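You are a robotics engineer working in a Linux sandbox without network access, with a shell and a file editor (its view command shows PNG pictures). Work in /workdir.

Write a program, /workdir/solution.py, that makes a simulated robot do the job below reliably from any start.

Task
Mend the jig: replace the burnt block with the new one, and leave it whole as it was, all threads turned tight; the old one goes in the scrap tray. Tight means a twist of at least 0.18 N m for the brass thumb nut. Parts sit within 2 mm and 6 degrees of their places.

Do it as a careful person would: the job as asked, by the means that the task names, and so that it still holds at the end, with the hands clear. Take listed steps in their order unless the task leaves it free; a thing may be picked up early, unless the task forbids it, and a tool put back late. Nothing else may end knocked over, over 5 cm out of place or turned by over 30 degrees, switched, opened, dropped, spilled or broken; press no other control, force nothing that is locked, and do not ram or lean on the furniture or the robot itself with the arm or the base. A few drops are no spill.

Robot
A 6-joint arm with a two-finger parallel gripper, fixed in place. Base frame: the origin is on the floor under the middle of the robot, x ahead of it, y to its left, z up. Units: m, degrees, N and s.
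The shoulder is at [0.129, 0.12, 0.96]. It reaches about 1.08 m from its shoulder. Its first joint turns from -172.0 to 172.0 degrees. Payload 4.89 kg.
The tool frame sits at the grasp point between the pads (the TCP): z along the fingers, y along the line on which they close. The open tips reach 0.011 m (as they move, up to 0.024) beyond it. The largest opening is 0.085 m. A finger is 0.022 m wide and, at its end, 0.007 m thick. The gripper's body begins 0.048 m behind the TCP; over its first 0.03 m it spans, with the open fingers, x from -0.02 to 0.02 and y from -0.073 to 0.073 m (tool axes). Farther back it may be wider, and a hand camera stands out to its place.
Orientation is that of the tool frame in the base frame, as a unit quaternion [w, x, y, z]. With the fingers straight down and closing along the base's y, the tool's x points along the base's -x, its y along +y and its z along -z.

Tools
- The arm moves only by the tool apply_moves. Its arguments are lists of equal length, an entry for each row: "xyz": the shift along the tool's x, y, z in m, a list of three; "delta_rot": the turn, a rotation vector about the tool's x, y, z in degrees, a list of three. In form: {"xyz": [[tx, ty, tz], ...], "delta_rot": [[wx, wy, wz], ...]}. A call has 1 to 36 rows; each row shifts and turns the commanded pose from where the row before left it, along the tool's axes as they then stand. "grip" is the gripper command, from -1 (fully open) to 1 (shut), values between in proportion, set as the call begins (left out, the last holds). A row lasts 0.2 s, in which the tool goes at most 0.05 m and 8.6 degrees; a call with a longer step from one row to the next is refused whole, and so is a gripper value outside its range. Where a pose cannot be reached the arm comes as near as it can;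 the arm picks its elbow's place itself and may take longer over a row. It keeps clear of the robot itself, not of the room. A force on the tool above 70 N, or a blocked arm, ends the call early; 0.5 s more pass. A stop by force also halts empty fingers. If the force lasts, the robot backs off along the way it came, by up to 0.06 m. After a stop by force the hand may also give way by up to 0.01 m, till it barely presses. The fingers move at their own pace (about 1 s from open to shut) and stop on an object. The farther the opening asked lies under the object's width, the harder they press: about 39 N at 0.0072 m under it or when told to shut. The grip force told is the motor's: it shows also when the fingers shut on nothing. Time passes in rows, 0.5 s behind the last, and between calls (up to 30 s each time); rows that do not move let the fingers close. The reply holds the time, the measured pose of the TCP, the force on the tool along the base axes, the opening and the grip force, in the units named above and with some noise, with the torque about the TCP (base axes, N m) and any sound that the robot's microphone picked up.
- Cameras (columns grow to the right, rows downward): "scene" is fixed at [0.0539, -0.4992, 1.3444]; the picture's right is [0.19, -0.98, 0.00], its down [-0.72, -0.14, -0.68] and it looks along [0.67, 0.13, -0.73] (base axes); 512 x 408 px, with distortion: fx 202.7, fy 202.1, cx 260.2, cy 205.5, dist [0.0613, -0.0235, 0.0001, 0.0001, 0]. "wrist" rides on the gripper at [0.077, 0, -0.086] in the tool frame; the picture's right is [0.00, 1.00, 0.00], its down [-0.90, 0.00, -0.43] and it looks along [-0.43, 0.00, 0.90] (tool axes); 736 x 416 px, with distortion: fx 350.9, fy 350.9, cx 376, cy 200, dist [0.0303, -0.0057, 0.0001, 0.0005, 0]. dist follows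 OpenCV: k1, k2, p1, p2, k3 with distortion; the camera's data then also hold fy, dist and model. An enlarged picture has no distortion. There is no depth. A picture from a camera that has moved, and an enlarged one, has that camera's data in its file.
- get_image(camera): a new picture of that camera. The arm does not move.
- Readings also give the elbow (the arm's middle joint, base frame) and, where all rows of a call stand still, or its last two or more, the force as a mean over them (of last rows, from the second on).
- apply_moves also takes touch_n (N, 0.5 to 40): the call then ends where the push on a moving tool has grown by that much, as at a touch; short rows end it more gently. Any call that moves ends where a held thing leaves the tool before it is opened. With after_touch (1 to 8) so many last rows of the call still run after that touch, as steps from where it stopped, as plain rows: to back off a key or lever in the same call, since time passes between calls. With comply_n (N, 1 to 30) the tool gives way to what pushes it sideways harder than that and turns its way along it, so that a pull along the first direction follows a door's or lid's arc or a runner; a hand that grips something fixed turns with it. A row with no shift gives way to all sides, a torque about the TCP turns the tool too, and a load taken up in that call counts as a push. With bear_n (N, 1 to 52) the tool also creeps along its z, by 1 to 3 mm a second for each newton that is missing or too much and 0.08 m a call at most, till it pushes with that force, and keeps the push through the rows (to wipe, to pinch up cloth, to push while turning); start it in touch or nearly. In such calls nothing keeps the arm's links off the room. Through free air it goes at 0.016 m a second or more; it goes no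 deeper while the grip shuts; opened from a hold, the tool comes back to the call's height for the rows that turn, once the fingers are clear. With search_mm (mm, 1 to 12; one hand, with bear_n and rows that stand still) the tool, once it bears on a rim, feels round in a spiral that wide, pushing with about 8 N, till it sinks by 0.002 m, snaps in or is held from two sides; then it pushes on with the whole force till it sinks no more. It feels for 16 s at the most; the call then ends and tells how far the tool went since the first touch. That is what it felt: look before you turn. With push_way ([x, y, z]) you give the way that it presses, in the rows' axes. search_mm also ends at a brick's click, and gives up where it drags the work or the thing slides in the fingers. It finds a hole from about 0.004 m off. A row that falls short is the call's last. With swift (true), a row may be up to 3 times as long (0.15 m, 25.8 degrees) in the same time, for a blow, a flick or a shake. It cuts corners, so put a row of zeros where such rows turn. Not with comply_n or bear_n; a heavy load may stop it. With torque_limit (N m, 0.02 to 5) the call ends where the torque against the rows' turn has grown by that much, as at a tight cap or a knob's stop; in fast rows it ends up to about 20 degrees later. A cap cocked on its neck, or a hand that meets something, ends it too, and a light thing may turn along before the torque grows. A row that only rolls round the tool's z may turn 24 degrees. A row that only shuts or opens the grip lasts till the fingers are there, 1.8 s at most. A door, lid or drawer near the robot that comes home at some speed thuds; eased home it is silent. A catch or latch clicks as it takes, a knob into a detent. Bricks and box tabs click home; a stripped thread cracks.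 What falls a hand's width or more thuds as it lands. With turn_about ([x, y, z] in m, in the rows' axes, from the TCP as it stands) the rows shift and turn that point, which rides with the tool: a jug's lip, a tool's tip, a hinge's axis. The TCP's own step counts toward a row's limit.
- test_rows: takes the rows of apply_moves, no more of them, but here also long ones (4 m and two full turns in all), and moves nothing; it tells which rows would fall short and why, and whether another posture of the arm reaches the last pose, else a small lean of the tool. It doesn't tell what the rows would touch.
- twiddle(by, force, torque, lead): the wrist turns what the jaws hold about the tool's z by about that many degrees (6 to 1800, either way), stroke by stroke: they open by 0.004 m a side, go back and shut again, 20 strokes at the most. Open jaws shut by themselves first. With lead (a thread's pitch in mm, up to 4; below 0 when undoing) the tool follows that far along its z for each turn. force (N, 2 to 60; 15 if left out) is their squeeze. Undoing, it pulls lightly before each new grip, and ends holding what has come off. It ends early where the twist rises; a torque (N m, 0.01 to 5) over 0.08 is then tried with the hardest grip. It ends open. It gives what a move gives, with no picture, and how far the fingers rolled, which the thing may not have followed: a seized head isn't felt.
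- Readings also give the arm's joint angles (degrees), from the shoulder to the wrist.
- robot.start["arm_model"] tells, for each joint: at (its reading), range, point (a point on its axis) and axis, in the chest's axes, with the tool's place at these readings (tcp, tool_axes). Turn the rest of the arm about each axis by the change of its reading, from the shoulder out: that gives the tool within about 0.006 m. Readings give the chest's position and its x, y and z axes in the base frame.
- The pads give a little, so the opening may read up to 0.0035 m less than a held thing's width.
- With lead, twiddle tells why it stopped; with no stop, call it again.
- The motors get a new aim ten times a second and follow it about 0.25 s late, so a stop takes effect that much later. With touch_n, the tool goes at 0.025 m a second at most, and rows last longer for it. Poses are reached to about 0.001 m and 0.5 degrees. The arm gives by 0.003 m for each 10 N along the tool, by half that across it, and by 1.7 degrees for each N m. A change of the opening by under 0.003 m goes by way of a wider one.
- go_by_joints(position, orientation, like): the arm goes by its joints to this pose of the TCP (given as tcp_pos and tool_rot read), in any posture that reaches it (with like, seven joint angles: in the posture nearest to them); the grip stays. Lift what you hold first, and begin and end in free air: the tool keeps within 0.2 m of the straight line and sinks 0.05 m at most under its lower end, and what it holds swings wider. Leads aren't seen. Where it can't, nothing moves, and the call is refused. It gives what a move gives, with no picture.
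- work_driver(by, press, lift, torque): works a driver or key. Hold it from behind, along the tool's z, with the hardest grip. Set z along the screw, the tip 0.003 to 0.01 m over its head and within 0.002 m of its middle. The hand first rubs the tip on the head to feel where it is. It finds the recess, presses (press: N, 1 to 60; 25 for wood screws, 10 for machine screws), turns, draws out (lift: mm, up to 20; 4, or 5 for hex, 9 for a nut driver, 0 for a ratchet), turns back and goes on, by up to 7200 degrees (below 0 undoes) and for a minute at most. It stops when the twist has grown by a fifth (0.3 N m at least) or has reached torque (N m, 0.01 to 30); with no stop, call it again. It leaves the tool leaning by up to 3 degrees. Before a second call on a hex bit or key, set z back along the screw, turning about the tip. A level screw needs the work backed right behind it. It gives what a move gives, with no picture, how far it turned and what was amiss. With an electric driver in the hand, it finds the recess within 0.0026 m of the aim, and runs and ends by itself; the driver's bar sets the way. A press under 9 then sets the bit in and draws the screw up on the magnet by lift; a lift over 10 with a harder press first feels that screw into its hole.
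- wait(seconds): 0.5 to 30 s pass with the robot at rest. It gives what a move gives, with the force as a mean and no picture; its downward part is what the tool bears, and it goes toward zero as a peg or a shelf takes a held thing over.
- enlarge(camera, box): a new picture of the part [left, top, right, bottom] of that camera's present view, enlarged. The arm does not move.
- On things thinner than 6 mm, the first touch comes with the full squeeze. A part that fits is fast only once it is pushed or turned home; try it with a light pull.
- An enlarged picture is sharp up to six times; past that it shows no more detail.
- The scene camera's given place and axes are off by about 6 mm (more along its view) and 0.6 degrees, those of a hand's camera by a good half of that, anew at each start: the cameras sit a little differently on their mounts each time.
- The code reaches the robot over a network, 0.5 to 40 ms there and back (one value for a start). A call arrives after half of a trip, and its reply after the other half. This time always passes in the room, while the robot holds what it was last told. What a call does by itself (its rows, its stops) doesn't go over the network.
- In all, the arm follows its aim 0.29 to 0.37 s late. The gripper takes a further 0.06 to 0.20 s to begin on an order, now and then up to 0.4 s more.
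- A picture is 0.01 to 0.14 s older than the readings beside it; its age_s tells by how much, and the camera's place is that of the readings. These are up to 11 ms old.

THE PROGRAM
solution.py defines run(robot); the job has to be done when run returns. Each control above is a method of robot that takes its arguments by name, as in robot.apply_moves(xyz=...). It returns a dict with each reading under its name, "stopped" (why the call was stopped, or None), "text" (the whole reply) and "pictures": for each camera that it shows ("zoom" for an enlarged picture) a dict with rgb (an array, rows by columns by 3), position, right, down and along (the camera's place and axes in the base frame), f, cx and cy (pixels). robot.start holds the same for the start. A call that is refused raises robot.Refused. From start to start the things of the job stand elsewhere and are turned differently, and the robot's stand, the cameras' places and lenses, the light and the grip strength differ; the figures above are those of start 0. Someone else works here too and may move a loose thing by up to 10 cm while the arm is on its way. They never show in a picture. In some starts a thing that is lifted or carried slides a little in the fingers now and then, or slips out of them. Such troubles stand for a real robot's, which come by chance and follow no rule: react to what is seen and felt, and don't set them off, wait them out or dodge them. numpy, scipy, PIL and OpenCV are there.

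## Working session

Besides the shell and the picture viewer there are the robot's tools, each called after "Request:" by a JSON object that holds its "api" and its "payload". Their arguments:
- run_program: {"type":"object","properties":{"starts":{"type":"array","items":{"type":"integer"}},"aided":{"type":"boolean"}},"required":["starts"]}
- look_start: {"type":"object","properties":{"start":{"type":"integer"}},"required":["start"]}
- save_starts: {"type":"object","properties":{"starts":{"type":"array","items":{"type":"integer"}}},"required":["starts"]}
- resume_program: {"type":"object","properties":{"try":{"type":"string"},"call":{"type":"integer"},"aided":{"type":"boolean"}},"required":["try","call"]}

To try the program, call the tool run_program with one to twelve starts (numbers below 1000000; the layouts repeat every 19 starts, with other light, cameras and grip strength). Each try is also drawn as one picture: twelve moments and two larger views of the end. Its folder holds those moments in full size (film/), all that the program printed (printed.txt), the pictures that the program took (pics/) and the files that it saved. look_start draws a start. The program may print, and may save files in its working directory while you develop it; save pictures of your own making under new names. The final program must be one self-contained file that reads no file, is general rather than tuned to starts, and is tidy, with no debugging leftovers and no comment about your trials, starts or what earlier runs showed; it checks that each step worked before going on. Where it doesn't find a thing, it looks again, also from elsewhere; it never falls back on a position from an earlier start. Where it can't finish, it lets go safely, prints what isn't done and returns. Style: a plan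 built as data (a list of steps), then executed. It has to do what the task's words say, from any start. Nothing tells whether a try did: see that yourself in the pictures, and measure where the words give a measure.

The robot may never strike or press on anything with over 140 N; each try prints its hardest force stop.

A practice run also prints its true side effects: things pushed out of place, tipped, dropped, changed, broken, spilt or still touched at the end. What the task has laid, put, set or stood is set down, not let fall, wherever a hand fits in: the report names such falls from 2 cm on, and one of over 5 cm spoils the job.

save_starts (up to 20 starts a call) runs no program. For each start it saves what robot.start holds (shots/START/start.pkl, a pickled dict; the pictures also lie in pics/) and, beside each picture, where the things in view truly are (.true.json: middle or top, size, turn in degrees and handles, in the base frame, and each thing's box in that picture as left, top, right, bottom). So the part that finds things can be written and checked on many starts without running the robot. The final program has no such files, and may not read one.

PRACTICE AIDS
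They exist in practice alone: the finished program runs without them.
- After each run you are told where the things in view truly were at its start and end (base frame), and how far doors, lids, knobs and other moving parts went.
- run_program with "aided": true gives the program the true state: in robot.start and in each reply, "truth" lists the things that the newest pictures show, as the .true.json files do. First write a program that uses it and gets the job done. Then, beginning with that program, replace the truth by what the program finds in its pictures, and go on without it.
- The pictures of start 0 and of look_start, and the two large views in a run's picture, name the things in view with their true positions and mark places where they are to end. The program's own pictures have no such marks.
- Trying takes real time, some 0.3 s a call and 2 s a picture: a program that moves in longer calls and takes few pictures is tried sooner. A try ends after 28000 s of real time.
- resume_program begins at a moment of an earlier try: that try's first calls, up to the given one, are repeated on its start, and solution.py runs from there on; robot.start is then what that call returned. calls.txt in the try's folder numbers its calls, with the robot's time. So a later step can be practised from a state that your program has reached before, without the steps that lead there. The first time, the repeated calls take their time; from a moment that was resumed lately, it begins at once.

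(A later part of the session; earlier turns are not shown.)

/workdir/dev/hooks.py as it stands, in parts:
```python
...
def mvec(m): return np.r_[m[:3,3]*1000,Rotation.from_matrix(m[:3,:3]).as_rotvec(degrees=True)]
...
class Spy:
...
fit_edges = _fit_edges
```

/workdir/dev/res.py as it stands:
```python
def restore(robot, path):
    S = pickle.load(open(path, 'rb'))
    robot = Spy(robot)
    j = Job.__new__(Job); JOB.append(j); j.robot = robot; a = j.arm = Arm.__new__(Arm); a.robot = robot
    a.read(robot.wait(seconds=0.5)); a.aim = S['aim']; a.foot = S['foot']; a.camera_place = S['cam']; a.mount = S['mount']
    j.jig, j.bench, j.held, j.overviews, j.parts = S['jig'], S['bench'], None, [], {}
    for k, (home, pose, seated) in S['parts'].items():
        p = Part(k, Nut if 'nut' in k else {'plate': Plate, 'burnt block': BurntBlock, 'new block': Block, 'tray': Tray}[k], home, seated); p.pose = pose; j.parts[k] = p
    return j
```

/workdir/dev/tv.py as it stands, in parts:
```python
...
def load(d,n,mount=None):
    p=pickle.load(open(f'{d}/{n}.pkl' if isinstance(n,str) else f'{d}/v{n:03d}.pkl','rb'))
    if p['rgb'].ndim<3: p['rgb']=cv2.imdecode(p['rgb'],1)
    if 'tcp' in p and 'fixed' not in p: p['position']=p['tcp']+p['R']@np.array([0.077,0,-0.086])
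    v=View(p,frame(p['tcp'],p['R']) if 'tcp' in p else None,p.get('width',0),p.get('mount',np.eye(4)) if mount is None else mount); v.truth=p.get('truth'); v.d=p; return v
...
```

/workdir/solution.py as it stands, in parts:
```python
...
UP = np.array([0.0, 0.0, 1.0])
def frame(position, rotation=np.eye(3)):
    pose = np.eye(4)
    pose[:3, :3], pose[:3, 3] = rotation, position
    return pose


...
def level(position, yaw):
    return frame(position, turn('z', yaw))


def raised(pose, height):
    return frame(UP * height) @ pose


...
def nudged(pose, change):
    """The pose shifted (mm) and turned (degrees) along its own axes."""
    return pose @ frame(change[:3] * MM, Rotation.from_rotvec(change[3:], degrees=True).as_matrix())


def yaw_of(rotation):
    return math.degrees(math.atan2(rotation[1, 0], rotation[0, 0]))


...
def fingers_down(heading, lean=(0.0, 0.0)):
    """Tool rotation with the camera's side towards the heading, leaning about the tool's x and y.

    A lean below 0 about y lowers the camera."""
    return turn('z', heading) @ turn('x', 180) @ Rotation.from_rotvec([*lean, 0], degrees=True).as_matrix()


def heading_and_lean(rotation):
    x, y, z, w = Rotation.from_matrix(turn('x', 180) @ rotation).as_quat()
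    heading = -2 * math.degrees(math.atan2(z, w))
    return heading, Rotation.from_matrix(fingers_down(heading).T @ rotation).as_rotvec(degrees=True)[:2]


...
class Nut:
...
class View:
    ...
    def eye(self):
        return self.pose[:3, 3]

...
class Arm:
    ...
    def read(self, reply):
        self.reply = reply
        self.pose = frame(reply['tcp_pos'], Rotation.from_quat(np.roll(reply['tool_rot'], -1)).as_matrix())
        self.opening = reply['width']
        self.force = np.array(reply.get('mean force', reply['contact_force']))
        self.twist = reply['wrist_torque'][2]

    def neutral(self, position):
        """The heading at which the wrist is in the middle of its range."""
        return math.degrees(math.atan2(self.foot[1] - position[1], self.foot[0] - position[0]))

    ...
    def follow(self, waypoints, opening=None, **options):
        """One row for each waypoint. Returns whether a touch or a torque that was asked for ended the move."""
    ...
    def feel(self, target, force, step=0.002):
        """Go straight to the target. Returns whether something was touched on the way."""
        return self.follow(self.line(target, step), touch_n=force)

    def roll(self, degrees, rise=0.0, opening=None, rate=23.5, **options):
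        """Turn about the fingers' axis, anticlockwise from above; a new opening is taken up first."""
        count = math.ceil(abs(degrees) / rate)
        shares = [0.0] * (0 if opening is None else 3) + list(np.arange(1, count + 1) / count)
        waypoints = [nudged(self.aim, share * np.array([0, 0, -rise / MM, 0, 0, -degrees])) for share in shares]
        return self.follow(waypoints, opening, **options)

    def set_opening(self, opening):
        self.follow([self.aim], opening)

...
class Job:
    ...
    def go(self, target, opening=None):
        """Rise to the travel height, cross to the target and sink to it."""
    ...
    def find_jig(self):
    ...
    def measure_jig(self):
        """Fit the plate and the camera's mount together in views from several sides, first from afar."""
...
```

```bash
cd /workdir; grep -n "" runs/015_start7/log.txt | cut -c1-215 | awk -F: '$1>=0' | grep -n -A200 "let_go" | sed -n '1,400p' | grep -v "   view" | awk 'NR>62' | cut -d: -f2- | head -110 | cut -c1-200
```

```text
113:94 t395 let_go.set_opening.follow r1 p[ 598.2 -560.5  813.9] h-180.1 l[0. 0.] F[-0.   0.1  0.4] T[-0.03 -0.03  0.01] w66.3 g0 
114:95 t396 let_go.move.follow r2 p[ 598.1 -560.2  866.6] h-180.1 l[ 0.1 -0. ] F[0.2 0.6 0. ] T[-0.02 -0.02  0.03] w66.3 g0 
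96 t397 look.rest r0 p[ 598.1 -560.2  866.5] h-180.1 l[0. 0.] F[-0.1 -0.1  0.1] T[ 0.02 -0.02  0.  ] w66.3 g0 
98 t400 go.move.follow r11 p[ 600.  -453.7  868. ] h-267.2 l[-0.1 -0.2] F[-0.7  0.4 -0.5] T[ 0.   -0.04  0.01] w85.2 g0 
99 t401 reach_for.look.rest r0 p[ 600.2 -453.7  868.1] h-267.1 l[-0.2 -0.1] F[-0.2  0.  -0.1] T[0.03 0.01 0.04] w85.2 g0 
   edges Nut at [ 598.29 -454.26  757.41] yaw 132.4 moved [ 0.88 -0.7  -0.05 -0.    0.    0.01] share 0.67
102 t403 go.move.follow r5 p[ 598.7 -454.2  866.9] h-227.6 l[-0.2 -0.2] F[-0.7  0.6  1.1] T[0.02 0.01 0.  ] w56.0 g0 
103 t404 go.move.follow r2 p[ 597.8 -454.9  809.8] h-227.8 l[-0.2 -0.2] F[-0.1 -0.9 -0.1] T[0.03 0.01 0.04] w56.0 g0 
104 t405 reach_for.look.rest r0 p[ 597.7 -454.7  810. ] h-227.8 l[-0.2 -0.2] F[ 0.2 -0.1 -0.2] T[0.   0.02 0.03] w56.0 g0 
   edges Nut at [ 598.33 -454.45  757.48] yaw 136.0 moved [ 0.79 -0.16  0.01  0.   -0.    0.  ] share 0.72
107 t407 reach_for.move.follow r1 p[ 597.9 -454.7  803.3] h-224.0 l[ 0.2 -0.2] F[-0.1  0.4  0.2] T[-0.02  0.    0.  ] w43.8 g0 
108 t409 reach_for.feel.follow r8 p[ 598.5 -454.4  776.2] h-224.0 l[ 0.2 -0.2] F[0.4 0.2 0.3] T[0.01 0.01 0.01] w43.8 g0 
109 t411 pick_up.set_opening.follow r1 p[ 598.5 -454.4  776.1] h-224.0 l[ 0.2 -0.3] F[-0.2 -0.2 -0.1] T[ 0.02 -0.01  0.01] w0.0 g34 
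110 t412 pick.set_opening.follow r1 p[ 598.5 -454.4  776.1] h-224.0 l[ 0.2 -0.2] F[ 0.  -0.1 -0.2] T[0.   0.02 0.01] w60.0 g0 
111 t414 go.move.follow r3 p[ 598.4 -452.9  867.3] h-224.0 l[ 0.2 -0.3] F[ 0.  -0.4  1.2] T[ 0.01 -0.02 -0.01] w84.9 g0 
112 t415 reach_for.look.rest r0 p[ 598.5 -453.1  867.1] h-224.0 l[ 0.2 -0.2] F[-0.  -0.1  0. ] T[-0.01  0.02  0.03] w84.9 g0 
   edges Nut at [ 552.69 -407.08  757.71] yaw 135.4 moved [-0.05  0.15 -0.06  0.    0.   -0.  ] share 0.58
   edges Nut at [ 552.7  -407.13  757.29] yaw 140.6 moved [ 0.01  0.14 -0.02  0.   -0.    0.  ] share 0.61
116 t417 go.move.follow r2 p[ 551.9 -405.9  867.2] h-219.5 l[ 0.2 -0.1] F[-1.1 -0.2  1.3] T[ 0.02  0.   -0.04] w56.1 g0 
117 t418 go.move.follow r2 p[ 552.1 -408.1  810.3] h-219.5 l[ 0.2 -0.1] F[ 0.  -0.3 -0.9] T[-0.04 -0.01  0.03] w56.1 g0 
118 t419 reach_for.look.rest r0 p[ 551.8 -408.1  810.4] h-219.5 l[ 0.2 -0.1] F[ 0.2  0.1 -0.2] T[ 0.02 -0.05 -0.02] w56.1 g0 
   edges Nut at [ 553.01 -407.12  757.32] yaw -124.5 moved [-0.09 -0.71 -0.04  0.    0.   -0.  ] share 0.74
121 t422 reach_for.move.follow r11 p[ 554.6 -407.8  804.2] h55.1 l[ 0.1 -0.1] F[0.3 0.1 0.5] T[-0.01  0.   -0.01] w44.0 g0 
122 t425 reach_for.feel.follow r7 p[ 553.8 -407.8  776.1] h55.2 l[ 0.1 -0.1] F[-0.5 -0.6  0.3] T[ 0.    0.   -0.01] w44.0 g0 
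123 t426 pick_up.set_opening.follow r1 p[ 553.8 -407.8  776. ] h55.2 l[ 0.1 -0.1] F[-0.2  0.  -0. ] T[0.02 0.02 0.01] w27.4 g43 
124 t428 lift.feel.follow r8 p[ 553.6 -407.4  804. ] h55.2 l[ 0.1 -0.1] F[ 0.2 -1.2 -0.6] T[0.   0.02 0.01] w27.4 g42 
125 t429 go.move.follow r2 p[ 554.  -407.5  867.2] h55.2 l[ 0.1 -0.1] F[-0.4 -0.2 -0.3] T[0.01 0.   0.  ] w27.4 g42 
126 t433 go.move.follow r16 p[ 552.8 -560.8  867.1] h-180.3 l[-0.1  0. ] F[0.  0.6 0. ] T[ 0.07 -0.01 -0.02] w27.4 g42 
127 t434 go.move.follow r1 p[ 552.7 -560.5  858.7] h-180.3 l[0. 0.] F[ 0.   0.  -0.9] T[ 0.    0.01 -0.03] w27.4 g43 
128 t435 examine.look.rest r0 p[ 552.7 -560.6  858.8] h-180.3 l[0. 0.] F[-0.1  0.1 -0.4] T[-0.01 -0.01 -0.01] w27.4 g43 
   edges Nut at [ 552.62 -560.61  840.69] yaw 179.7 moved [ 0.06 -0.03 -0.12 -0.   -0.04  0.  ] share 0.78
131 t436 go.move.follow r1 p[ 552.7 -560.5  867.6] h-180.3 l[0. 0.] F[-0.2 -0.3 -0.5] T[ 0.04  0.   -0.01] w27.4 g42 
132 t438 go.move.follow r9 p[ 552.  -559.7  867.3] h-108.7 l[0.4 0. ] F[ 0.2 -0.8 -0.1] T[ 0.02  0.   -0.02] w27.4 g43 
133 t439 go.move.follow r1 p[ 551.5 -560.7  843.4] h-109.0 l[0.3 0.1] F[-0.4  0.8 -0.6] T[ 0.01 -0.01  0.01] w27.4 g43 
134 t440 examine.look.rest r0 p[ 551.4 -560.6  843.5] h-109.0 l[0.3 0.1] F[-0.3  0.1 -0.4] T[0.01 0.02 0.  ] w27.4 g43 
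   edges Nut at [ 551.49 -560.7   825.26] yaw -109.0 moved [-0.04 -0.   -0.13  0.01 -0.18  0.  ] share 0.76
137 t442 insert.move.follow r1 p[ 551.9 -559.7  844.2] h-108.4 l[-0.2 -0.1] F[ 0.   0.4 -0.9] T[0.01 0.01 0.02] w27.4 g42 
138 t444 insert.feel.follow r7 p[ 552.3 -559.9  835.4] h-108.4 l[-0.3  0.1] F[-0.5 -0.1 -0.1] T[-0.01 -0.03 -0.01] w27.4 g42 stopped in row 6: TOUCH
139 t444 examine.look.rest r0 p[ 552.3 -560.   835.4] h-108.2 l[-0.2 -0.1] F[ 0.  -0.3  0.3] T[-0.09  0.03 -0.01] w27.4 g43 
   edges Nut at [ 552.52 -560.16  817.45] yaw -108.2 moved [ 0.09  0.3   0.29 -0.02  0.13  0.  ] share 0.62
142 t447 lift.feel.follow r8 p[ 553.1 -560.3  863.4] h-108.4 l[-0.1 -0.4] F[-0.1 -0.5 -1.3] T[-0.02  0.02 -0.01] w27.4 g42 
143 t448 go.move.follow r1 p[ 552.5 -559.3  842.5] h-109.0 l[0.2 0.1] F[ 0.6  0.3 -0.8] T[0.03 0.01 0.02] w27.4 g43 
144 t449 examine.look.rest r0 p[ 552.5 -559.3  842.7] h-109.0 l[0.2 0.1] F[ 0.3  0.1 -0.5] T[-0.01 -0.02 -0.03] w27.4 g43 
   edges Nut at [ 552.68 -559.47  823.96] yaw -109.0 moved [-0.06 -0.15 -0.8   0.02 -0.08  0.  ] share 0.71
147 t450 insert.move.follow r1 p[ 551.7 -560.9  843.5] h-108.4 l[-0.3  0.1] F[-0.9  0.7 -0.3] T[ 0.02 -0.01  0.  ] w27.4 g43 
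148 t452 insert.feel.follow r7 p[ 551.7 -560.2  836.1] h-108.4 l[-0.2  0.1] F[ 0.6  1.3 -0.4] T[ 0.02 -0.03  0.  ] w27.4 g44 stopped in row 7: TOUCH
149 t453 examine.look.rest r0 p[ 551.5 -560.1  837.2] h-108.4 l[-0.2  0.1] F[ 0.4  0.4 -0.4] T[-0.01 -0.02 -0.04] w27.4 g43 
   edges Nut at [ 551.58 -560.06  818.81] yaw -108.4 moved [-0.16 -0.02  0.36  0.    0.29 -0.  ] share 0.67
152 t456 lift.feel.follow r8 p[ 551.8 -560.6  864.8] h-108.4 l[-0.2  0.1] F[ 0.1 -0.8 -1.8] T[ 0.03  0.   -0.01] w27.4 g43 
153 t457 go.move.follow r1 p[ 553.2 -560.1  843.2] h-109.0 l[0.3 0.2] F[-0.1 -0.5  0.1] T[0.   0.   0.05] w27.4 g43 
154 t458 examine.look.rest r0 p[ 553.1 -560.1  843.2] h-109.0 l[0.3 0.2] F[ 0.1 -0.2 -0.4] T[ 0.   -0.01 -0.01] w27.4 g43 
   edges Nut at [ 553.15 -560.17  824.77] yaw -109.0 moved [ 0.08 -0.16 -0.04  0.02  0.24 -0.  ] share 0.75
157 t459 insert.move.follow r1 p[ 551.7 -560.3  843.9] h-108.4 l[-0.2  0.1] F[-0.2 -0.6 -0.2] T[-0.01  0.02  0.02] w27.4 g42 
158 t461 insert.feel.follow r7 p[ 552.1 -560.1  835.3] h-108.4 l[-0.2  0.1] F[-0.1  0.   0.1] T[-0.02 -0.05 -0.02] w27.4 g43 stopped in row 7: TOUCH
159 t462 examine.look.rest r0 p[ 552.  -560.   835.3] h-108.4 l[-0.1  0.1] F[ 1.6 -1.2  0. ] T[-0.03 -0.06  0.02] w27.4 g43 
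   edges Nut at [ 552.02 -560.05  816.84] yaw -108.4 moved [ 0.03  0.08 -0.03  0.    0.32 -0.  ] share 0.66
162 t465 lift.feel.follow r8 p[ 551.  -559.3  862.2] h-108.4 l[-0.2  0.1] F[ 0.9 -0.6 -0.4] T[-0.01  0.   -0.03] w27.4 g43 
163 t466 go.move.follow r1 p[ 551.3 -559.1  843.3] h-108.9 l[0.3 0.2] F[ 0.  -0.3 -0.5] T[0.   0.   0.01] w27.4 g43 
164 t467 examine.look.rest r0 p[ 551.5 -559.1  843.3] h-108.9 l[0.3 0.2] F[ 0.2  0.2 -0.5] T[ 0.01  0.02 -0.01] w27.4 g43 
   edges Nut at [ 551.6  -559.34  825.03] yaw -108.9 moved [ 0.12  0.03  0.19  0.01  0.31 -0.  ] share 0.74
167 t468 insert.move.follow r1 p[ 552.3 -559.7  843. ] h-109.0 l[-0.4  0.6] F[0.6 0.3 0.4] T[-0.01  0.01  0.01] w27.4 g43 
168 t470 insert.feel.follow r7 p[ 552.2 -559.9  835.3] h-109.0 l[-0.3  0.5] F[-0.3  0.9 -0.3] T[ 0.   -0.01 -0.03] w27.4 g43 stopped in row 6: TOUCH
169 t471 examine.look.rest r0 p[ 552.2 -559.9  835.3] h-109.0 l[-0.3  0.5] F[-1.3  3.8  0.4] T[ 0.05 -0.01 -0.02] w27.4 g43 
   edges Nut at [ 551.93 -560.08  817.21] yaw -109.0 moved [-0.02 -0.18  0.17  0.02  0.48 -0.  ] share 0.65
172 t472 move.follow r1 p[ 552.3 -560.   835.3] h-109.0 l[-0.3  0.5] F[-1.1  5.5  3.2] T[ 0.03 -0.01 -0.02] w27.4 g43 
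173 t477 roll.follow r19 p[ 552.2 -560.   834. ] h11.3 l[ 0.  -0.5] F[-1.8  4.2  3.5] T[0.29 0.09 0.01] w27.4 g43 
174 t478 feel.follow r3 p[ 552.2 -560.   834. ] h11.3 l[ 0.  -0.5] F[-0.2  0.1  0.1] T[ 0.09  0.01 -0.02] w27.4 g43 stopped in row 3: TOUCH
175 t482 roll.follow r14 p[ 552.3 -560.6  832.8] h-108.6 l[-0.2  0.5] F[ 0.1 -0.2 -0.4] T[ 0.03 -0.02  0.02] w36.0 g0 
176 t487 roll.follow r19 p[ 552.6 -559.9  832.1] h11.4 l[ 0.1 -0.3] F[1.8 2.4 0.4] T[ 0.   -0.04  0.02] w26.9 g34 
177 t488 feel.follow r3 p[ 552.6 -559.9  832.1] h11.3 l[ 0.  -0.3] F[0.6 0.5 0.3] T[ 0.06 -0.04  0.  ] w26.9 g35 stopped in row 3: TOUCH
178 t492 roll.follow r14 p[ 552.6 -561.6  833.2] h-108.6 l[-0.2  0.5] F[0.  0.3 0.6] T[-0.03 -0.01  0.  ] w36.0 g0 
179 t497 roll.follow r19 p[ 553.1 -559.7  832.4] h11.4 l[ 0.  -0.3] F[2.3 3.4 0.7] T[0.22 0.05 0.05] w26.9 g35 
180 t500 roll.follow r14 p[ 552.3 -561.1  831.5] h-108.6 l[-0.   0.4] F[ 0.1  0.6 -1. ] T[ 0.01  0.02 -0.02] w36.2 g0 
181 t505 roll.follow r19 p[ 553.2 -559.7  830.9] h11.4 l[ 0.  -0.5] F[ 1.1  2.4 -0.5] T[ 0.22 -0.11  0.05] w26.6 g42 
182 t509 roll.follow r14 p[ 552.2 -560.8  830.8] h-108.6 l[-0.2  0.5] F[ 0.4 -0.2  0.1] T[-0.03  0.01 -0.03] w36.2 g0 
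183 t514 roll.follow r19 p[ 552.9 -559.9  829.9] h11.3 l[ 0.  -0.3] F[ 1.6  2.4 -0.3] T[ 0.12 -0.08  0.02] w26.9 g35 
184 t517 roll.follow r14 p[ 553.2 -561.5  830.4] h-108.6 l[-0.2  0.4] F[0.1 0.5 0.9] T[ 0.01  0.   -0.02] w36.2 g0 
185 t522 roll.follow r19 p[ 553.1 -559.6  829.5] h11.1 l[ 0.1 -0.3] F[2.4 3.9 0.6] T[ 0.16 -0.1   0.02] w26.8 g34 
186 t526 roll.follow r14 p[ 552.1 -560.6  828.9] h-108.6 l[-0.   0.4] F[0.9 1.  0. ] T[ 0.   -0.02  0.  ] w35.8 g0 
187 t532 roll.follow r19 p[ 552.7 -560.   828.1] h11.5 l[ 0.1 -0.2] F[ 0.7  1.  -0.3] T[0.13 0.13 0.03] w26.8 g42 
188 t535 roll.follow r14 p[ 552.7 -561.2  828.6] h-108.4 l[-0.   0.4] F[ 0.3 -0.4 -0.7] T[0.01 0.   0.01] w35.9 g0 
189 t540 roll.follow r19 p[ 552.7 -559.9  827.4] h11.7 l[ 0.1 -0.3] F[-1.6  4.3  0.1] T[0.15 0.13 0.02] w27.0 g34 
190 t544 roll.follow r14 p[ 552.8 -561.4  827.7] h-108.4 l[-0.2  0.5] F[ 0.4 -0.6 -0.6] T[0.   0.01 0.02] w36.1 g0 
191 t549 roll.follow r19 p[ 553.1 -559.9  826.9] h11.7 l[ 0.  -0.2] F[1.1 5.  0.2] T[ 0.19 -0.1   0.09] w27.0 g34 
192 t553 roll.follow r14 p[ 552.  -560.6  826.3] h-108.6 l[-0.   0.4] F[ 0.4 -0.5  0.5] T[0.03 0.   0.  ] w36.0 g0 
193 t556 roll.follow r19 p[ 551.8 -560.2  826.4] h-119.7 l[-0.1  0.5] F[0.8 1.4 0.4] T[-0.12 -0.1  -0.2 ] w26.7 g42 stopped in row 6: the torque grew by the amount asked; the commanded pose is now the
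194 t557 examine.look.rest r0 p[ 551.8 -560.2  826.4] h-119.5 l[-0.1  0.5] F[0.4 1.  0.7] T[-0.12 -0.2  -0.05] w26.7 g43 
   edges Nut at [ 551.85 -560.5   810.45] yaw -119.5 moved [ 0.    0.32  2.15 -0.02  0.8   0.  ] share 0.59
197 t558 rest r0 p[ 551.8 -560.2  826.4] h-119.5 l[-0.1  0.5] F[1.1 1.6 0.4] T[ 0.03  0.09 -0.06] w26.7 g42 
TIGHTEN
198 t559 follow r3 p[ 551.8 -560.3  826.4] h-121.8 l[-0.1  0.4] F[ 0.9  1.4 -0. ] T[-0.06 -0.12  0.21] w26.7 g42 
199 t561 follow r3 p[ 551.7 -560.3  826.4] h-124.8 l[-0.2  0.3] F[-0.1 -0.3  0.2] T[0.14 0.14 0.2 ] w27.0 g42 
200 t562 follow r3 p[ 551.8 -560.1  826.3] h-127.5 l[0.  0.3] F[-0.1  0.2  0.4] T[-0.15 -0.12  0.43] w27.0 g42 
201 t563 follow r3 p[ 551.7 -560.3  826.3] h-130.5 l[0.  0.3] F[1.  2.5 1. ] T[0.07 0.06 0.4 ] w27.0 g43 
202 t564 follow r3 p[ 551.5 -560.4  826.3] h-133.5 l[-0.   0.4] F[0.1 0.8 0.5] T[-0.08 -0.09  0.41] w27.8 g43 
203 t566 follow r3 p[ 551.6 -560.3  826.3] h-136.5 l[0.  0.3] F[0.1 0.4 0.4] T[-0.08 -0.07  0.33] w27.8 g43 
204 t567 follow r3 p[ 551.7 -560.2  826.3] h-139.8 l[0.  0.3] F[-0.   0.3  0.4] T[-0.18 -0.13  0.3 ] w28.0 g43 
205 t568 follow r3 p[ 551.6 -560.2  826.3] h-142.9 l[-0.   0.1] F[0.8 2.1 0.4] T[ 0.09 -0.03  0.22] w28.0 g43 
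206 t569 follow r3 p[ 551.3 -560.4  826.2] h-145.9 l[-0.   0.5] F[-0.3  0.6  1.5] T[0.01 0.   0.02] w27.5 g43 
207 t570 follow r3 p[ 551.3 -560.3  826.2] h-148.9 l[-0.   0.5] F[-0.1  0.4  1.7] T[-0.05 -0.11  0.06] w27.5 g43 
208 t572 follow r3 p[ 551.4 -560.2  826.3] h-152.2 l[-0.1  0.4] F[-0.4  0.5  1.4] T[-0.05  0.    0.06] w27.5 g43 
209 t573 follow r3 p[ 551.4 -560.2  826.3] h-155.2 l[0.  0.4] F[ 0.1 -0.2  1.4] T[-0.08 -0.03  0.06] w27.2 g43 
210 t574 follow r3 p[ 551.5 -560.1  826.3] h-158.0 l[0.3 0.1] F[ 0.4 -0.6  1.3] T[-0.14 -0.08  0.25] w26.9 g42 
211 t575 follow r3 p[ 551.4 -560.1  826.3] h-160.4 l[0.2 0.2] F[-0.3 -0.3  0.6] T[ 0.08 -0.01  0.39] w27.4 g42 
212 t576 follow r3 p[ 551.3 -560.1  826.2] h-163.3 l[0.1 0.2] F[-1.2 -0.4  0.5] T[0.01 0.04 0.29] w27.4 g43 
213 t578 follow r3 p[ 551.2 -560.1  826.2] h-166.4 l[0.1 0.1] F[-1.  -0.6  0.4] T[0.28 0.06 0.34] w27.7 g43 
214 t579 follow r3 p[ 551.  -560.1  826.2] h-169.6 l[0.1 0.2] F[-1.1  0.1  0.4] T[-0.22 -0.02  0.25] w27.7 g43 
215 t580 follow r3 p[ 551.3 -560.1  826.2] h-172.8 l[-0.   0.2] F[ 0.7 -0.1  0.3] T[-0.22 -0.09  0.21] w27.7 g42 
216 t581 follow r3 p[ 551.  -560.   826.3] h-175.9 l[0.1 0.3] F[-0.6  0.8  0.6] T[-0.21 -0.07  0.11] w28.1 g43 
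217 t583 follow r3 p[ 551.1 -560.   826.2] h-179.0 l[0.1 0.2] F[-0.1  0.1  0.2] T[ 0.14 -0.03  0.19] w27.5 g43 
```

View /workdir/runs/015_start7/film.png

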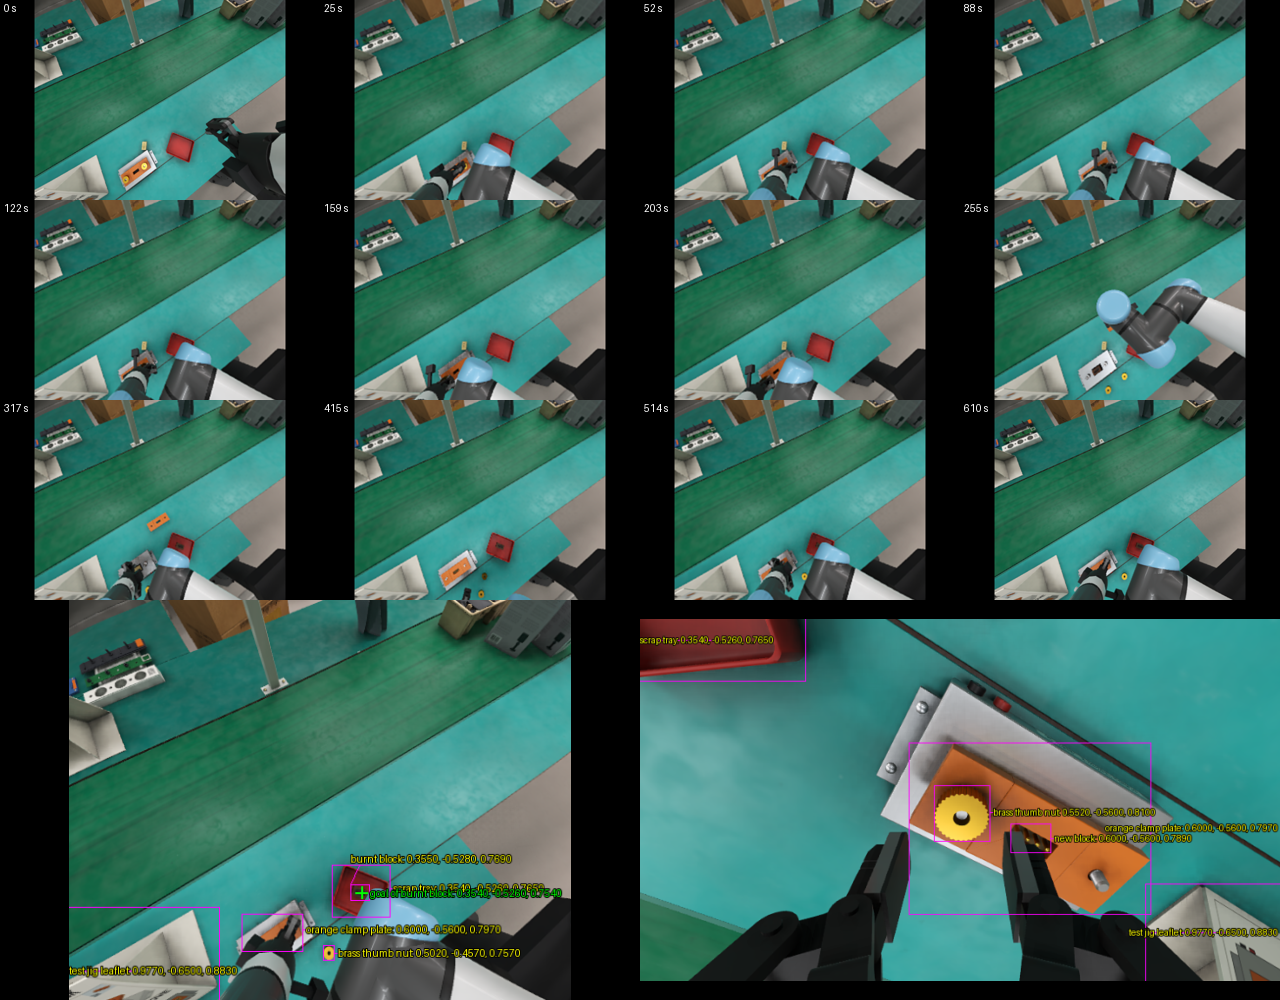

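```bash
cd /workdir; grep -n "" runs/015_start7/calls.txt | sed -n '336,346p' | cut -c1-120; cat > dev/e12.py <<'E'
def run(robot):
    j = restore(robot, '/workdir/runs/015_start7/state.pkl'); a = j.arm
    def mean_twist():
        o = []
        for i in range(3): a.read(a.robot.wait(seconds=0.5)); o.append(a.twist)
        return o
    def undo_test():
        a.set_opening(0.036); a.set_opening(0); out = []
        for i in range(10):
            a.follow([nudged(a.aim, np.array([0, 0, 0, 0, 0, -1.0]))] * 2); out.append(a.twist)
        print('undo', out)
    for lim in (0.2, 0.3):
        a.set_opening(0.036); a.set_opening(0)
        h = heading_and_lean(a.pose[:3, :3])[0]
        s = a.roll(-60, rate=2, torque_limit=lim); print('limit', lim, s, heading_and_lean(a.pose[:3, :3])[0] - h, a.twist, a.opening, mean_twist())
        undo_test()
    a.set_opening(0.036)
    r = a.robot.twiddle(by=120, force=15, torque=0.3, lead=1.25); print(r['text'][-700:]); print([k for k in r]); a.read(r); a.aim = a.pose.copy()
    undo_test()
E
cat src/[0-4]* dev/hooks.py dev/res.py dev/e12.py > solution.py
```

```text
336:336 555.6 s apply_moves
337:337 556.6 s wait
338:338 556.6 s get_image
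339:339 556.8 s enlarge
340:340 558.1 s wait
341:341 559.4 s apply_moves
342:342 560.6 s apply_moves
343:343 561.8 s apply_moves
344:344 563.0 s apply_moves
345:345 564.2 s apply_moves
346:346 565.5 s apply_moves
```

Request:
{"api": "resume_program", "payload": {"try": "runs/015_start7", "call": 340}}

```text
start 7: the program ran to its end; ended at 630 s after 51 calls; force stops 0; side effects: none; picture: runs/016_start7/film.png
truly, at the start (base frame, m): orange clamp plate middle [0.6, -0.56, 0.797], turned 180.0 degrees; new block middle [0.522, -0.636, 0.765], turned -124.0 degrees; brass thumb nut middle [0.648, -0.56, 0.81], turned -180.0 degrees; brass thumb nut middle [0.552, -0.56, 0.81], turned -180.0 degrees; burnt block middle [0.6, -0.56, 0.789], turned 180.0 degrees; scrap tray top [0.354, -0.526, 0.754], turned 127.0 degrees; scrap tray middle [0.354, -0.526, 0.765], turned 127.0 degrees
truly, at the end (base frame, m): orange clamp plate middle [0.6, -0.56, 0.797], turned -180.0 degrees; new block middle [0.6, -0.56, 0.789], turned -180.0 degrees; brass thumb nut middle [0.502, -0.457, 0.757], turned 104.0 degrees; brass thumb nut middle [0.664, -0.456, 0.757], turned -14.0 degrees; burnt block middle [0.355, -0.528, 0.769], turned 126.0 degrees; scrap tray top [0.354, -0.526, 0.754], turned 127.0 degrees; scrap tray middle [0.354, -0.526, 0.765], turned 127.0 degrees
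limit 0.2 False -60.02425361642659 0.0 0.0003 [0.0, 0.0, 0.01]
undo [-0.02, 0.0, 0.0, 0.01, -0.01, -0.01, 0.01, -0.03, 0.0, 0.0]
limit 0.3 False -19.05200528802382 0.0 0.0 [0.0, -0.01, 0.0]
undo [0.01, 0.03, 0.01, -0.02, -0.01, 0.01, 0.01, 0.02, 0.02, -0.02]
t: 616.7
tcp_pos: [0.5276, -0.5745, 0.8379]
tool_rot: [-0.027, 0.913, -0.406, 0.02]
contact_force: [0.0, -0.8, 0.6]
mean force: [0.02, -0.01, 0.08]
wrist_torque: [0.01, 0.01, 0.03]
width: 0.0002
grasp_force: 34.7
joint angles: [-62.5, 42.2, 0.0, 77.6, 119.7, 86.2, 165.4]
elbow: [0.1985, -0.2491, 1.2746]
chest position: [-0.0, 0.0, 0.96]
chest axes: [[1.0, 0.0, 0.0], [0.0, 1.0, 0.0], [0.0, 0.0, 1.0]]
fingers rolled: 0.0
strokes: 0
stopped: the jaws are shut, and hold nothing
['stopped', 'text', 't', 'tcp_pos', 'tool_rot', 'contact_force', 'mean force', 'wrist_torque', 'width', 'grasp_force', 'joint angles', 'elbow', 'chest position', 'chest axes', 'fingers rolled', 'strokes', 'pictures']
undo [-0.03, 0.02, -0.04, 0.0, 0.03, 0.01, -0.02, -0.01, 0.01, -0.01]
```

```bash
cd /workdir; cat > dev/e12.py <<'E'
def run(robot):
    j = Job(Spy(robot)); a = j.arm
    j.find_jig(); j.measure_jig(); print('jig', j.jig[:3, 3] * 1e3, yaw_of(j.jig), mvec(a.mount))
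    nut = j.parts['near nut']
    start = frame(nut.home[:3, 3] + UP * Nut.grip_height, fingers_down(a.neutral(nut.home[:3, 3]) + 30))
    j.go(raised(start, 0.03), 0.040); a.feel(start, 6, 0.004)
    def mean_twist():
        o = []
        for i in range(3): a.read(a.robot.wait(seconds=0.5)); o.append(a.twist)
        return o
    def undo_test():
        a.set_opening(0.036); a.set_opening(0); out = []
        for i in range(14):
            a.follow([nudged(a.aim, np.array([0, 0, 0, 0, 0, -0.5]))] * 2); out.append(a.twist)
        print('undo', out); a.roll(15)
    undo_test()
    for lim in (0.2, 0.3):
        a.set_opening(0.036); a.set_opening(0)
        h = heading_and_lean(a.pose[:3, :3])[0]
        s = a.roll(-90, rate=2, torque_limit=lim); print('limit', lim, s, round(heading_and_lean(a.pose[:3, :3])[0] - h), a.twist, a.opening, mean_twist())
        undo_test()
    a.set_opening(0.036)
    r = a.robot.twiddle(by=120, force=15, torque=0.3, lead=1.25); print(r['text'][r['text'].index('fingers rolled'):], r['wrist_torque']); a.read(r); a.aim = a.pose.copy()
    undo_test()
E
cat src/[0-4]* dev/hooks.py dev/e12.py > solution.py
```

```text
(no output)
```

Request:
{"api": "run_program", "payload": {"starts": [10,13,5], "aided": true}}

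```text
start 10: the program ran to its end; ended at 151 s after 110 calls; force stops 0; side effects: tj plate is still touched; tj nut1 is still touched; picture: runs/017_start10/film.png
truly, at the start (base frame, m): orange clamp plate middle [0.82, 0.17, 0.797], turned -135.0 degrees; new block middle [0.755, 0.027, 0.765], turned -131.0 degrees; brass thumb nut middle [0.854, 0.204, 0.81], turned -135.0 degrees; brass thumb nut middle [0.786, 0.136, 0.81], turned -135.0 degrees; burnt block middle [0.82, 0.17, 0.789], turned -135.0 degrees; scrap tray top [0.611, -0.092, 0.754], turned -142.0 degrees
truly, at the end (base frame, m): orange clamp plate middle [0.82, 0.17, 0.797], turned -135.0 degrees; new block middle [0.755, 0.027, 0.765], turned -131.0 degrees; brass thumb nut middle [0.854, 0.204, 0.81], turned -135.0 degrees; brass thumb nut middle [0.786, 0.136, 0.81], turned -141.0 degrees; burnt block middle [0.82, 0.17, 0.789], turned -135.0 degrees; scrap tray top [0.611, -0.092, 0.754], turned -142.0 degrees; scrap tray middle [0.611, -0.092, 0.765], turned -142.0 degrees; test jig leaflet middle [1.172, 0.372, 0.883], turned -133.0 degrees
jig [820.02 168.57 793.46] -134.99529622922356 [-5.08  0.93 -9.65  0.19 -0.01  0.21]
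undo [-0.04, -0.04, -0.03, -0.02, -0.01, -0.03, 0.0, -0.04, 0.0, -0.03, -0.01, -0.05, -0.05, -0.06]
limit 0.2 True -39 -0.2 0.027 [-0.14, -0.17, -0.04]
undo [-0.06, -0.06, -0.07, -0.09, -0.09, -0.09, -0.1, -0.07, -0.05, -0.07, -0.06, -0.03, -0.07, -0.06]
limit 0.3 True -31 -0.13 0.0268 [-0.05, 0.0, 0.06]
undo [-0.14, -0.08, -0.1, -0.17, -0.04, -0.12, -0.22, -0.21, -0.36, -0.28, -0.32, -0.15, -0.26, -0.3]
fingers rolled: 18.0
strokes: 2
stopped: the twist at the wrist rose to the torque asked for [-0.01, 0.01, -0.01]
undo [-0.23, -0.18, -0.28, -0.24, -0.39, -0.31, -0.34, -0.36, -0.46, -0.42, -0.41, -0.43, -0.35, -0.35]

start 13: the program ran to its end; ended at 150 s after 110 calls; force stops 0; side effects: tj nut1 is still touched; picture: runs/017_start13/film.png
truly, at the start (base frame, m): orange clamp plate middle [0.785, 0.134, 0.797], turned -135.0 degrees; new block middle [0.723, 0.224, 0.765], turned -50.0 degrees; brass thumb nut middle [0.819, 0.168, 0.81], turned -135.0 degrees; brass thumb nut middle [0.751, 0.1, 0.81], turned -135.0 degrees; burnt block middle [0.785, 0.134, 0.789], turned -135.0 degrees; scrap tray top [0.687, -0.118, 0.754], turned -142.0 degrees
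truly, at the end (base frame, m): orange clamp plate middle [0.785, 0.134, 0.797], turned -135.0 degrees; new block middle [0.723, 0.224, 0.765], turned -50.0 degrees; brass thumb nut middle [0.819, 0.168, 0.81], turned -135.0 degrees; brass thumb nut middle [0.751, 0.1, 0.81], turned -132.0 degrees; burnt block middle [0.785, 0.134, 0.789], turned -135.0 degrees; scrap tray top [0.687, -0.118, 0.754], turned -142.0 degrees; scrap tray middle [0.687, -0.118, 0.765], turned -142.0 degrees; test jig leaflet middle [1.099, 0.29, 0.883], turned -131.0 degrees
jig [784.74 134.05 797.14] -135.07505097192103 [ 0.52 -2.68 -1.27  0.27  0.18  0.1 ]
undo [-0.06, -0.03, -0.02, -0.01, -0.01, -0.06, -0.04, -0.04, -0.07, -0.03, -0.03, -0.04, -0.04, -0.05]
limit 0.2 True -33 -0.15 0.0275 [-0.16, -0.04, 0.01]
undo [-0.09, -0.12, -0.15, -0.03, -0.06, -0.04, -0.08, -0.04, -0.09, -0.04, -0.06, -0.04, -0.03, -0.07]
limit 0.3 True -34 -0.18 0.0269 [0.0, -0.12, 0.01]
undo [-0.16, -0.07, -0.15, -0.18, -0.18, -0.16, -0.15, -0.21, -0.11, -0.12, -0.13, -0.1, -0.13, -0.07]
fingers rolled: 19.0
strokes: 2
stopped: the twist at the wrist rose to the torque asked for [0.04, -0.01, 0.02]
undo [-0.16, -0.19, -0.16, -0.11, -0.09, -0.08, -0.11, -0.1, -0.2, -0.23, -0.16, -0.15, -0.13, -0.2]

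start 5: the program ran to its end; ended at 149 s after 110 calls; force stops 0; side effects: tj nut1 is still touched; picture: runs/017_start5/film.png
truly, at the start (base frame, m): orange clamp plate middle [0.65, -0.51, 0.797], turned 180.0 degrees; new block middle [0.411, -0.593, 0.765], turned -137.0 degrees; brass thumb nut middle [0.698, -0.51, 0.81], turned -180.0 degrees; brass thumb nut middle [0.602, -0.51, 0.81], turned -180.0 degrees; burnt block middle [0.65, -0.51, 0.789], turned 180.0 degrees; scrap tray top [0.296, -0.572, 0.754], turned 175.0 degrees; scrap tray middle [0.296, -0.572, 0.765], turned 175.0 degrees
truly, at the end (base frame, m): orange clamp plate middle [0.65, -0.51, 0.797], turned -180.0 degrees; new block middle [0.411, -0.593, 0.765], turned -137.0 degrees; brass thumb nut middle [0.698, -0.51, 0.81], turned -180.0 degrees; brass thumb nut middle [0.602, -0.51, 0.81], turned -179.0 degrees; burnt block middle [0.65, -0.51, 0.789], turned 180.0 degrees; scrap tray top [0.296, -0.572, 0.754], turned 175.0 degrees; scrap tray middle [0.296, -0.572, 0.765], turned 175.0 degrees; test jig leaflet middle [1.024, -0.59, 0.883], turned 173.0 degrees
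jig [ 650.09 -509.69  797.26] -179.9548613899395 [ 3.79  2.47 -1.84 -0.2  -0.3   0.59]
undo [-0.06, -0.06, -0.07, -0.05, -0.02, -0.05, -0.03, -0.06, -0.06, -0.03, -0.06, -0.03, -0.03, -0.03]
limit 0.2 True -34 -0.05 0.0267 [-0.05, 0.02, 0.01]
undo [-0.07, -0.06, -0.12, -0.11, -0.03, -0.11, -0.03, -0.08, -0.06, -0.07, -0.05, -0.05, -0.08, -0.03]
limit 0.3 True -28 -0.12 0.0267 [-0.1, 0.04, 0.02]
undo [-0.18, -0.14, -0.15, -0.11, -0.07, -0.11, -0.1, -0.16, -0.11, -0.1, -0.1, -0.14, -0.06, -0.11]
fingers rolled: 19.0
strokes: 2
stopped: the twist at the wrist rose to the torque asked for [0.01, 0.0, -0.01]
undo [-0.09, -0.17, -0.23, -0.17, -0.22, -0.21, -0.18, -0.19, -0.18, -0.22, -0.09, -0.18, -0.16, -0.05]
```

```bash
cd /workdir; grep -h "edges" runs/017_start10/log.txt | cut -c1-200; python3 -c "
import json;d=json.load(open('shots/10/pics/000_wrist.true.json' if False else __import__('glob').glob('shots/10/pics/*scene.true.json')[0]));print(str(d)[:900])"
cat > dev/e12.py <<'E'
def run(robot):
    j = Job(Spy(robot)); a = j.arm
    j.find_jig(); j.measure_jig()
    nut = j.parts['near nut']
    start = frame(nut.home[:3, 3] + UP * Nut.grip_height, fingers_down(a.neutral(nut.home[:3, 3]) + 30))
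    j.go(raised(start, 0.03), 0.040); a.feel(start, 6, 0.004)
    def state():
        o = []
        for i in range(4): a.read(a.robot.wait(seconds=0.5)); o.append(a.twist)
        a.robot.get_image(camera='wrist')
        n = min([t for t in TRUTH[0] if 'nut' in t['name']], key=lambda t: np.linalg.norm(np.array(t['middle']) - nut.home[:3, 3]))
        return 'h%.0f n%s T%.2f(%.2f) w%.1f' % (heading_and_lean(a.pose[:3, :3])[0] % 360, n['turn'] if 'turn' in n else [v for k, v in n.items() if 'turn' in k], np.mean(o), np.std(o), a.opening * 1e3)
    def sweep(step, n):
        a.set_opening(0.036); a.set_opening(0); out = [state()]
        for i in range(n):
            a.roll(step, rate=2); out.append(state())
        print(step, ' | '.join(out))
    sweep(-4, 12); sweep(-4, 6); sweep(4, 16)
E
cat src/[0-4]* dev/hooks.py dev/e12.py > solution.py
```

```text
   edges ClampedPlate at [826.01 172.13 783.42] yaw 45.0 moved [-4.95  4.3  12.94  0.   -0.   -0.24] share 1.00
   edges ClampedPlate at [820.33 165.85 786.23] yaw -135.0 moved [ 8.46  0.42  2.81 -0.   -0.01 -0.06] share 0.87
   edges ClampedPlate at [820.02 168.57 793.46] yaw -135.0 moved [-1.71 -2.14  7.23 -0.01 -0.01  0.02] share 0.70
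{'time_s': 0.0, 'things': [{'name': 'orange clamp plate', 'centre': [0.82, 0.17, 0.797], 'size': [0.136, 0.052, 0.01], 'yaw': -135.0, 'tilt': 0, 'foot_top_z': [0.792, 0.802], 'box': [272, 176, 311, 191]}, {'name': 'new block', 'centre': [0.755, 0.027, 0.765], 'size': [0.04, 0.024, 0.03], 'yaw': -131.0, 'tilt': 0, 'foot_top_z': [0.75, 0.779], 'box': [326, 184, 338, 194]}, {'name': 'brass thumb nut', 'centre': [0.854, 0.204, 0.81], 'size': [0.028, 0.028, 0.015], 'yaw': -135.0, 'tilt': 0, 'foot_top_z': [0.802, 0.817], 'box': [275, 175, 283, 182]}, {'name': 'brass thumb nut', 'centre': [0.786, 0.136, 0.81], 'size': [0.028, 0.028, 0.015], 'yaw': -135.0, 'tilt': 0, 'foot_top_z': [0.802, 0.817], 'box': [301, 179, 310, 186]}, {'name': 'burnt block', 'centre': [0.82, 0.17, 0.789], 'size': [0.04, 0.024, 0.03], 'yaw': -135.0, 'tilt': 0, 'foot_top_z': [0.774, 0.804]}, {'name': 'scrap tray', 'top': [
```

Request:
{"api": "run_program", "payload": {"starts": [13,5], "aided": true}}

```text
start 13: the program crashed; ended at 46 s after 35 calls; force stops 0; side effects: tj nut1 is still touched; picture: runs/018_start13/film.png
truly, at the start (base frame, m): orange clamp plate middle [0.785, 0.134, 0.797], turned -135.0 degrees; new block middle [0.723, 0.224, 0.765], turned -50.0 degrees; brass thumb nut middle [0.819, 0.168, 0.81], turned -135.0 degrees; brass thumb nut middle [0.751, 0.1, 0.81], turned -135.0 degrees; burnt block middle [0.785, 0.134, 0.789], turned -135.0 degrees; scrap tray top [0.687, -0.118, 0.754], turned -142.0 degrees
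truly, at the end (base frame, m): orange clamp plate middle [0.785, 0.134, 0.797], turned -135.0 degrees; new block middle [0.723, 0.224, 0.765], turned -50.0 degrees; brass thumb nut middle [0.819, 0.168, 0.81], turned -135.0 degrees; brass thumb nut middle [0.751, 0.1, 0.81], turned -135.0 degrees; burnt block middle [0.785, 0.134, 0.789], turned -135.0 degrees; scrap tray top [0.687, -0.118, 0.754], turned -142.0 degrees; scrap tray middle [0.687, -0.118, 0.765], turned -142.0 degrees; test jig leaflet middle [1.099, 0.29, 0.883], turned -131.0 degrees
Traceback (most recent call last):
  File "solution.py", line 914, in run
    sweep(-4, 12); sweep(-4, 6); sweep(4, 16)
    ~~~~~^^^^^^^^
  File "solution.py", line 910, in sweep
    a.set_opening(0.036); a.set_opening(0); out = [state()]
                                                   ~~~~~^^
  File "solution.py", line 907, in state
    n = min([t for t in TRUTH[0] if 'nut' in t['name']], key=lambda t: np.linalg.norm(np.array(t['middle']) - nut.home[:3, 3]))
  File "solution.py", line 907, in <lambda>
    n = min([t for t in TRUTH[0] if 'nut' in t['name']], key=lambda t: np.linalg.norm(np.array(t['middle']) - nut.home[:3, 3]))
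                                                                                               ~^^^^^^^^^^
KeyError: 'middle'

start 5: the program crashed; ended at 49 s after 35 calls; force stops 0; side effects: tj nut1 is still touched; picture: runs/018_start5/film.png
truly, at the start (base frame, m): orange clamp plate middle [0.65, -0.51, 0.797], turned 180.0 degrees; new block middle [0.411, -0.593, 0.765], turned -137.0 degrees; brass thumb nut middle [0.698, -0.51, 0.81], turned -180.0 degrees; brass thumb nut middle [0.602, -0.51, 0.81], turned -180.0 degrees; burnt block middle [0.65, -0.51, 0.789], turned 180.0 degrees; scrap tray top [0.296, -0.572, 0.754], turned 175.0 degrees; scrap tray middle [0.296, -0.572, 0.765], turned 175.0 degrees
truly, at the end (base frame, m): orange clamp plate middle [0.65, -0.51, 0.797], turned -180.0 degrees; new block middle [0.411, -0.593, 0.765], turned -137.0 degrees; brass thumb nut middle [0.698, -0.51, 0.81], turned -180.0 degrees; brass thumb nut middle [0.602, -0.51, 0.81], turned -180.0 degrees; burnt block middle [0.65, -0.51, 0.789], turned 180.0 degrees; scrap tray top [0.296, -0.572, 0.754], turned 175.0 degrees; scrap tray middle [0.296, -0.572, 0.765], turned 175.0 degrees; test jig leaflet middle [1.024, -0.59, 0.883], turned 173.0 degrees
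Traceback (most recent call last):
  File "solution.py", line 914, in run
    sweep(-4, 12); sweep(-4, 6); sweep(4, 16)
    ~~~~~^^^^^^^^
  File "solution.py", line 910, in sweep
    a.set_opening(0.036); a.set_opening(0); out = [state()]
                                                   ~~~~~^^
  File "solution.py", line 907, in state
    n = min([t for t in TRUTH[0] if 'nut' in t['name']], key=lambda t: np.linalg.norm(np.array(t['middle']) - nut.home[:3, 3]))
  File "solution.py", line 907, in <lambda>
    n = min([t for t in TRUTH[0] if 'nut' in t['name']], key=lambda t: np.linalg.norm(np.array(t['middle']) - nut.home[:3, 3]))
                                                                                               ~^^^^^^^^^^
KeyError: 'middle'
```

```bash
cd /workdir; sed -i "s/t\['middle'\]/t['centre']/; s/n\['turn'\] if 'turn' in n else \[v for k, v in n.items() if 'turn' in k\]/n['yaw']/" dev/e12.py; cat src/[0-4]* dev/hooks.py dev/e12.py > solution.py; python3 -c "
exec(open('dev/tv.py').read())
d='runs/017_start10'
T=level((0.82,0.17,0.797),-135)
import time
vs=[load(d,n,np.eye(4)) for n in range(2,9)]
for reaches in [(14,10,7,4,2,1.2),(14,14,10,10,7,7,4,4,2,1.2)]:
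  for lee in (8,20):
    vs=[load(d,n,np.eye(4)) for n in range(2,9)]
    j=level((0.82601,0.17213,0.78342),-135)
    p,s,m=fit_edges(ClampedPlate,j,vs[:3],(20,20,20,.05,.05,10),(lee,lee,lee,.6,.6,.6),reaches); print(lee,p[:3,3]*1e3,s,mvec(m))
    for v in vs: v.pose=v.given@m
    p,s,m=fit_edges(ClampedPlate,p,vs,(20,20,20,.05,.05,10),(lee,lee,lee,.6,.6,.6),(4,2,1.2,.8,.8)); print('   ',p[:3,3]*1e3,s,mvec(m))
    p,s,m=fit_edges(ClampedPlate,p,vs,(20,20,20,.05,.05,10),(lee,lee,lee,.6,.6,.6),(4,2,1.2,.8,.8)); print('   ',p[:3,3]*1e3,s,mvec(m))
"
```

```text
8 [820.3  165.85 786.25] 0.8672131147540983 [-5.88 -3.02 -3.58  0.39 -0.33  0.1 ]
    [820.02 168.56 793.45] 0.7042151162790697 [-5.11  0.93 -9.65  0.2  -0.01  0.21]
    [820.13 170.1  797.23] 0.9306569343065694 [ -3.79   3.28 -12.55   0.13  -0.07   0.23]
20 [820.31 165.35 784.83] 0.8470209339774557 [-6.23 -3.95 -2.46  0.38 -0.34  0.1 ]
    [819.95 164.46 781.97] 0.6138613861386139 [-7.98 -6.48 -0.49  0.23 -0.01  0.16]
    [819.94 164.46 781.98] 0.6169611307420495 [-8.08 -6.48 -0.51  0.23  0.01  0.17]
8 [820.3  165.85 786.25] 0.8702791461412152 [-5.86 -3.03 -3.59  0.38 -0.34  0.1 ]
    [820.02 168.57 793.45] 0.7049418604651163 [-5.11  0.93 -9.65  0.2  -0.01  0.21]
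    [820.13 170.1  797.22] 0.9306569343065694 [ -3.8    3.27 -12.55   0.13  -0.07   0.23]
20 [820.31 165.36 784.85] 0.8486312399355878 [-6.21 -3.95 -2.47  0.38 -0.34  0.1 ]
    [819.95 164.47 781.98] 0.615547703180212 [-7.98 -6.49 -0.51  0.23 -0.01  0.16]
    [819.94 164.45 781.94] 0.6131541725601132 [-8.07 -6.51 -0.48  0.23  0.01  0.16]
```

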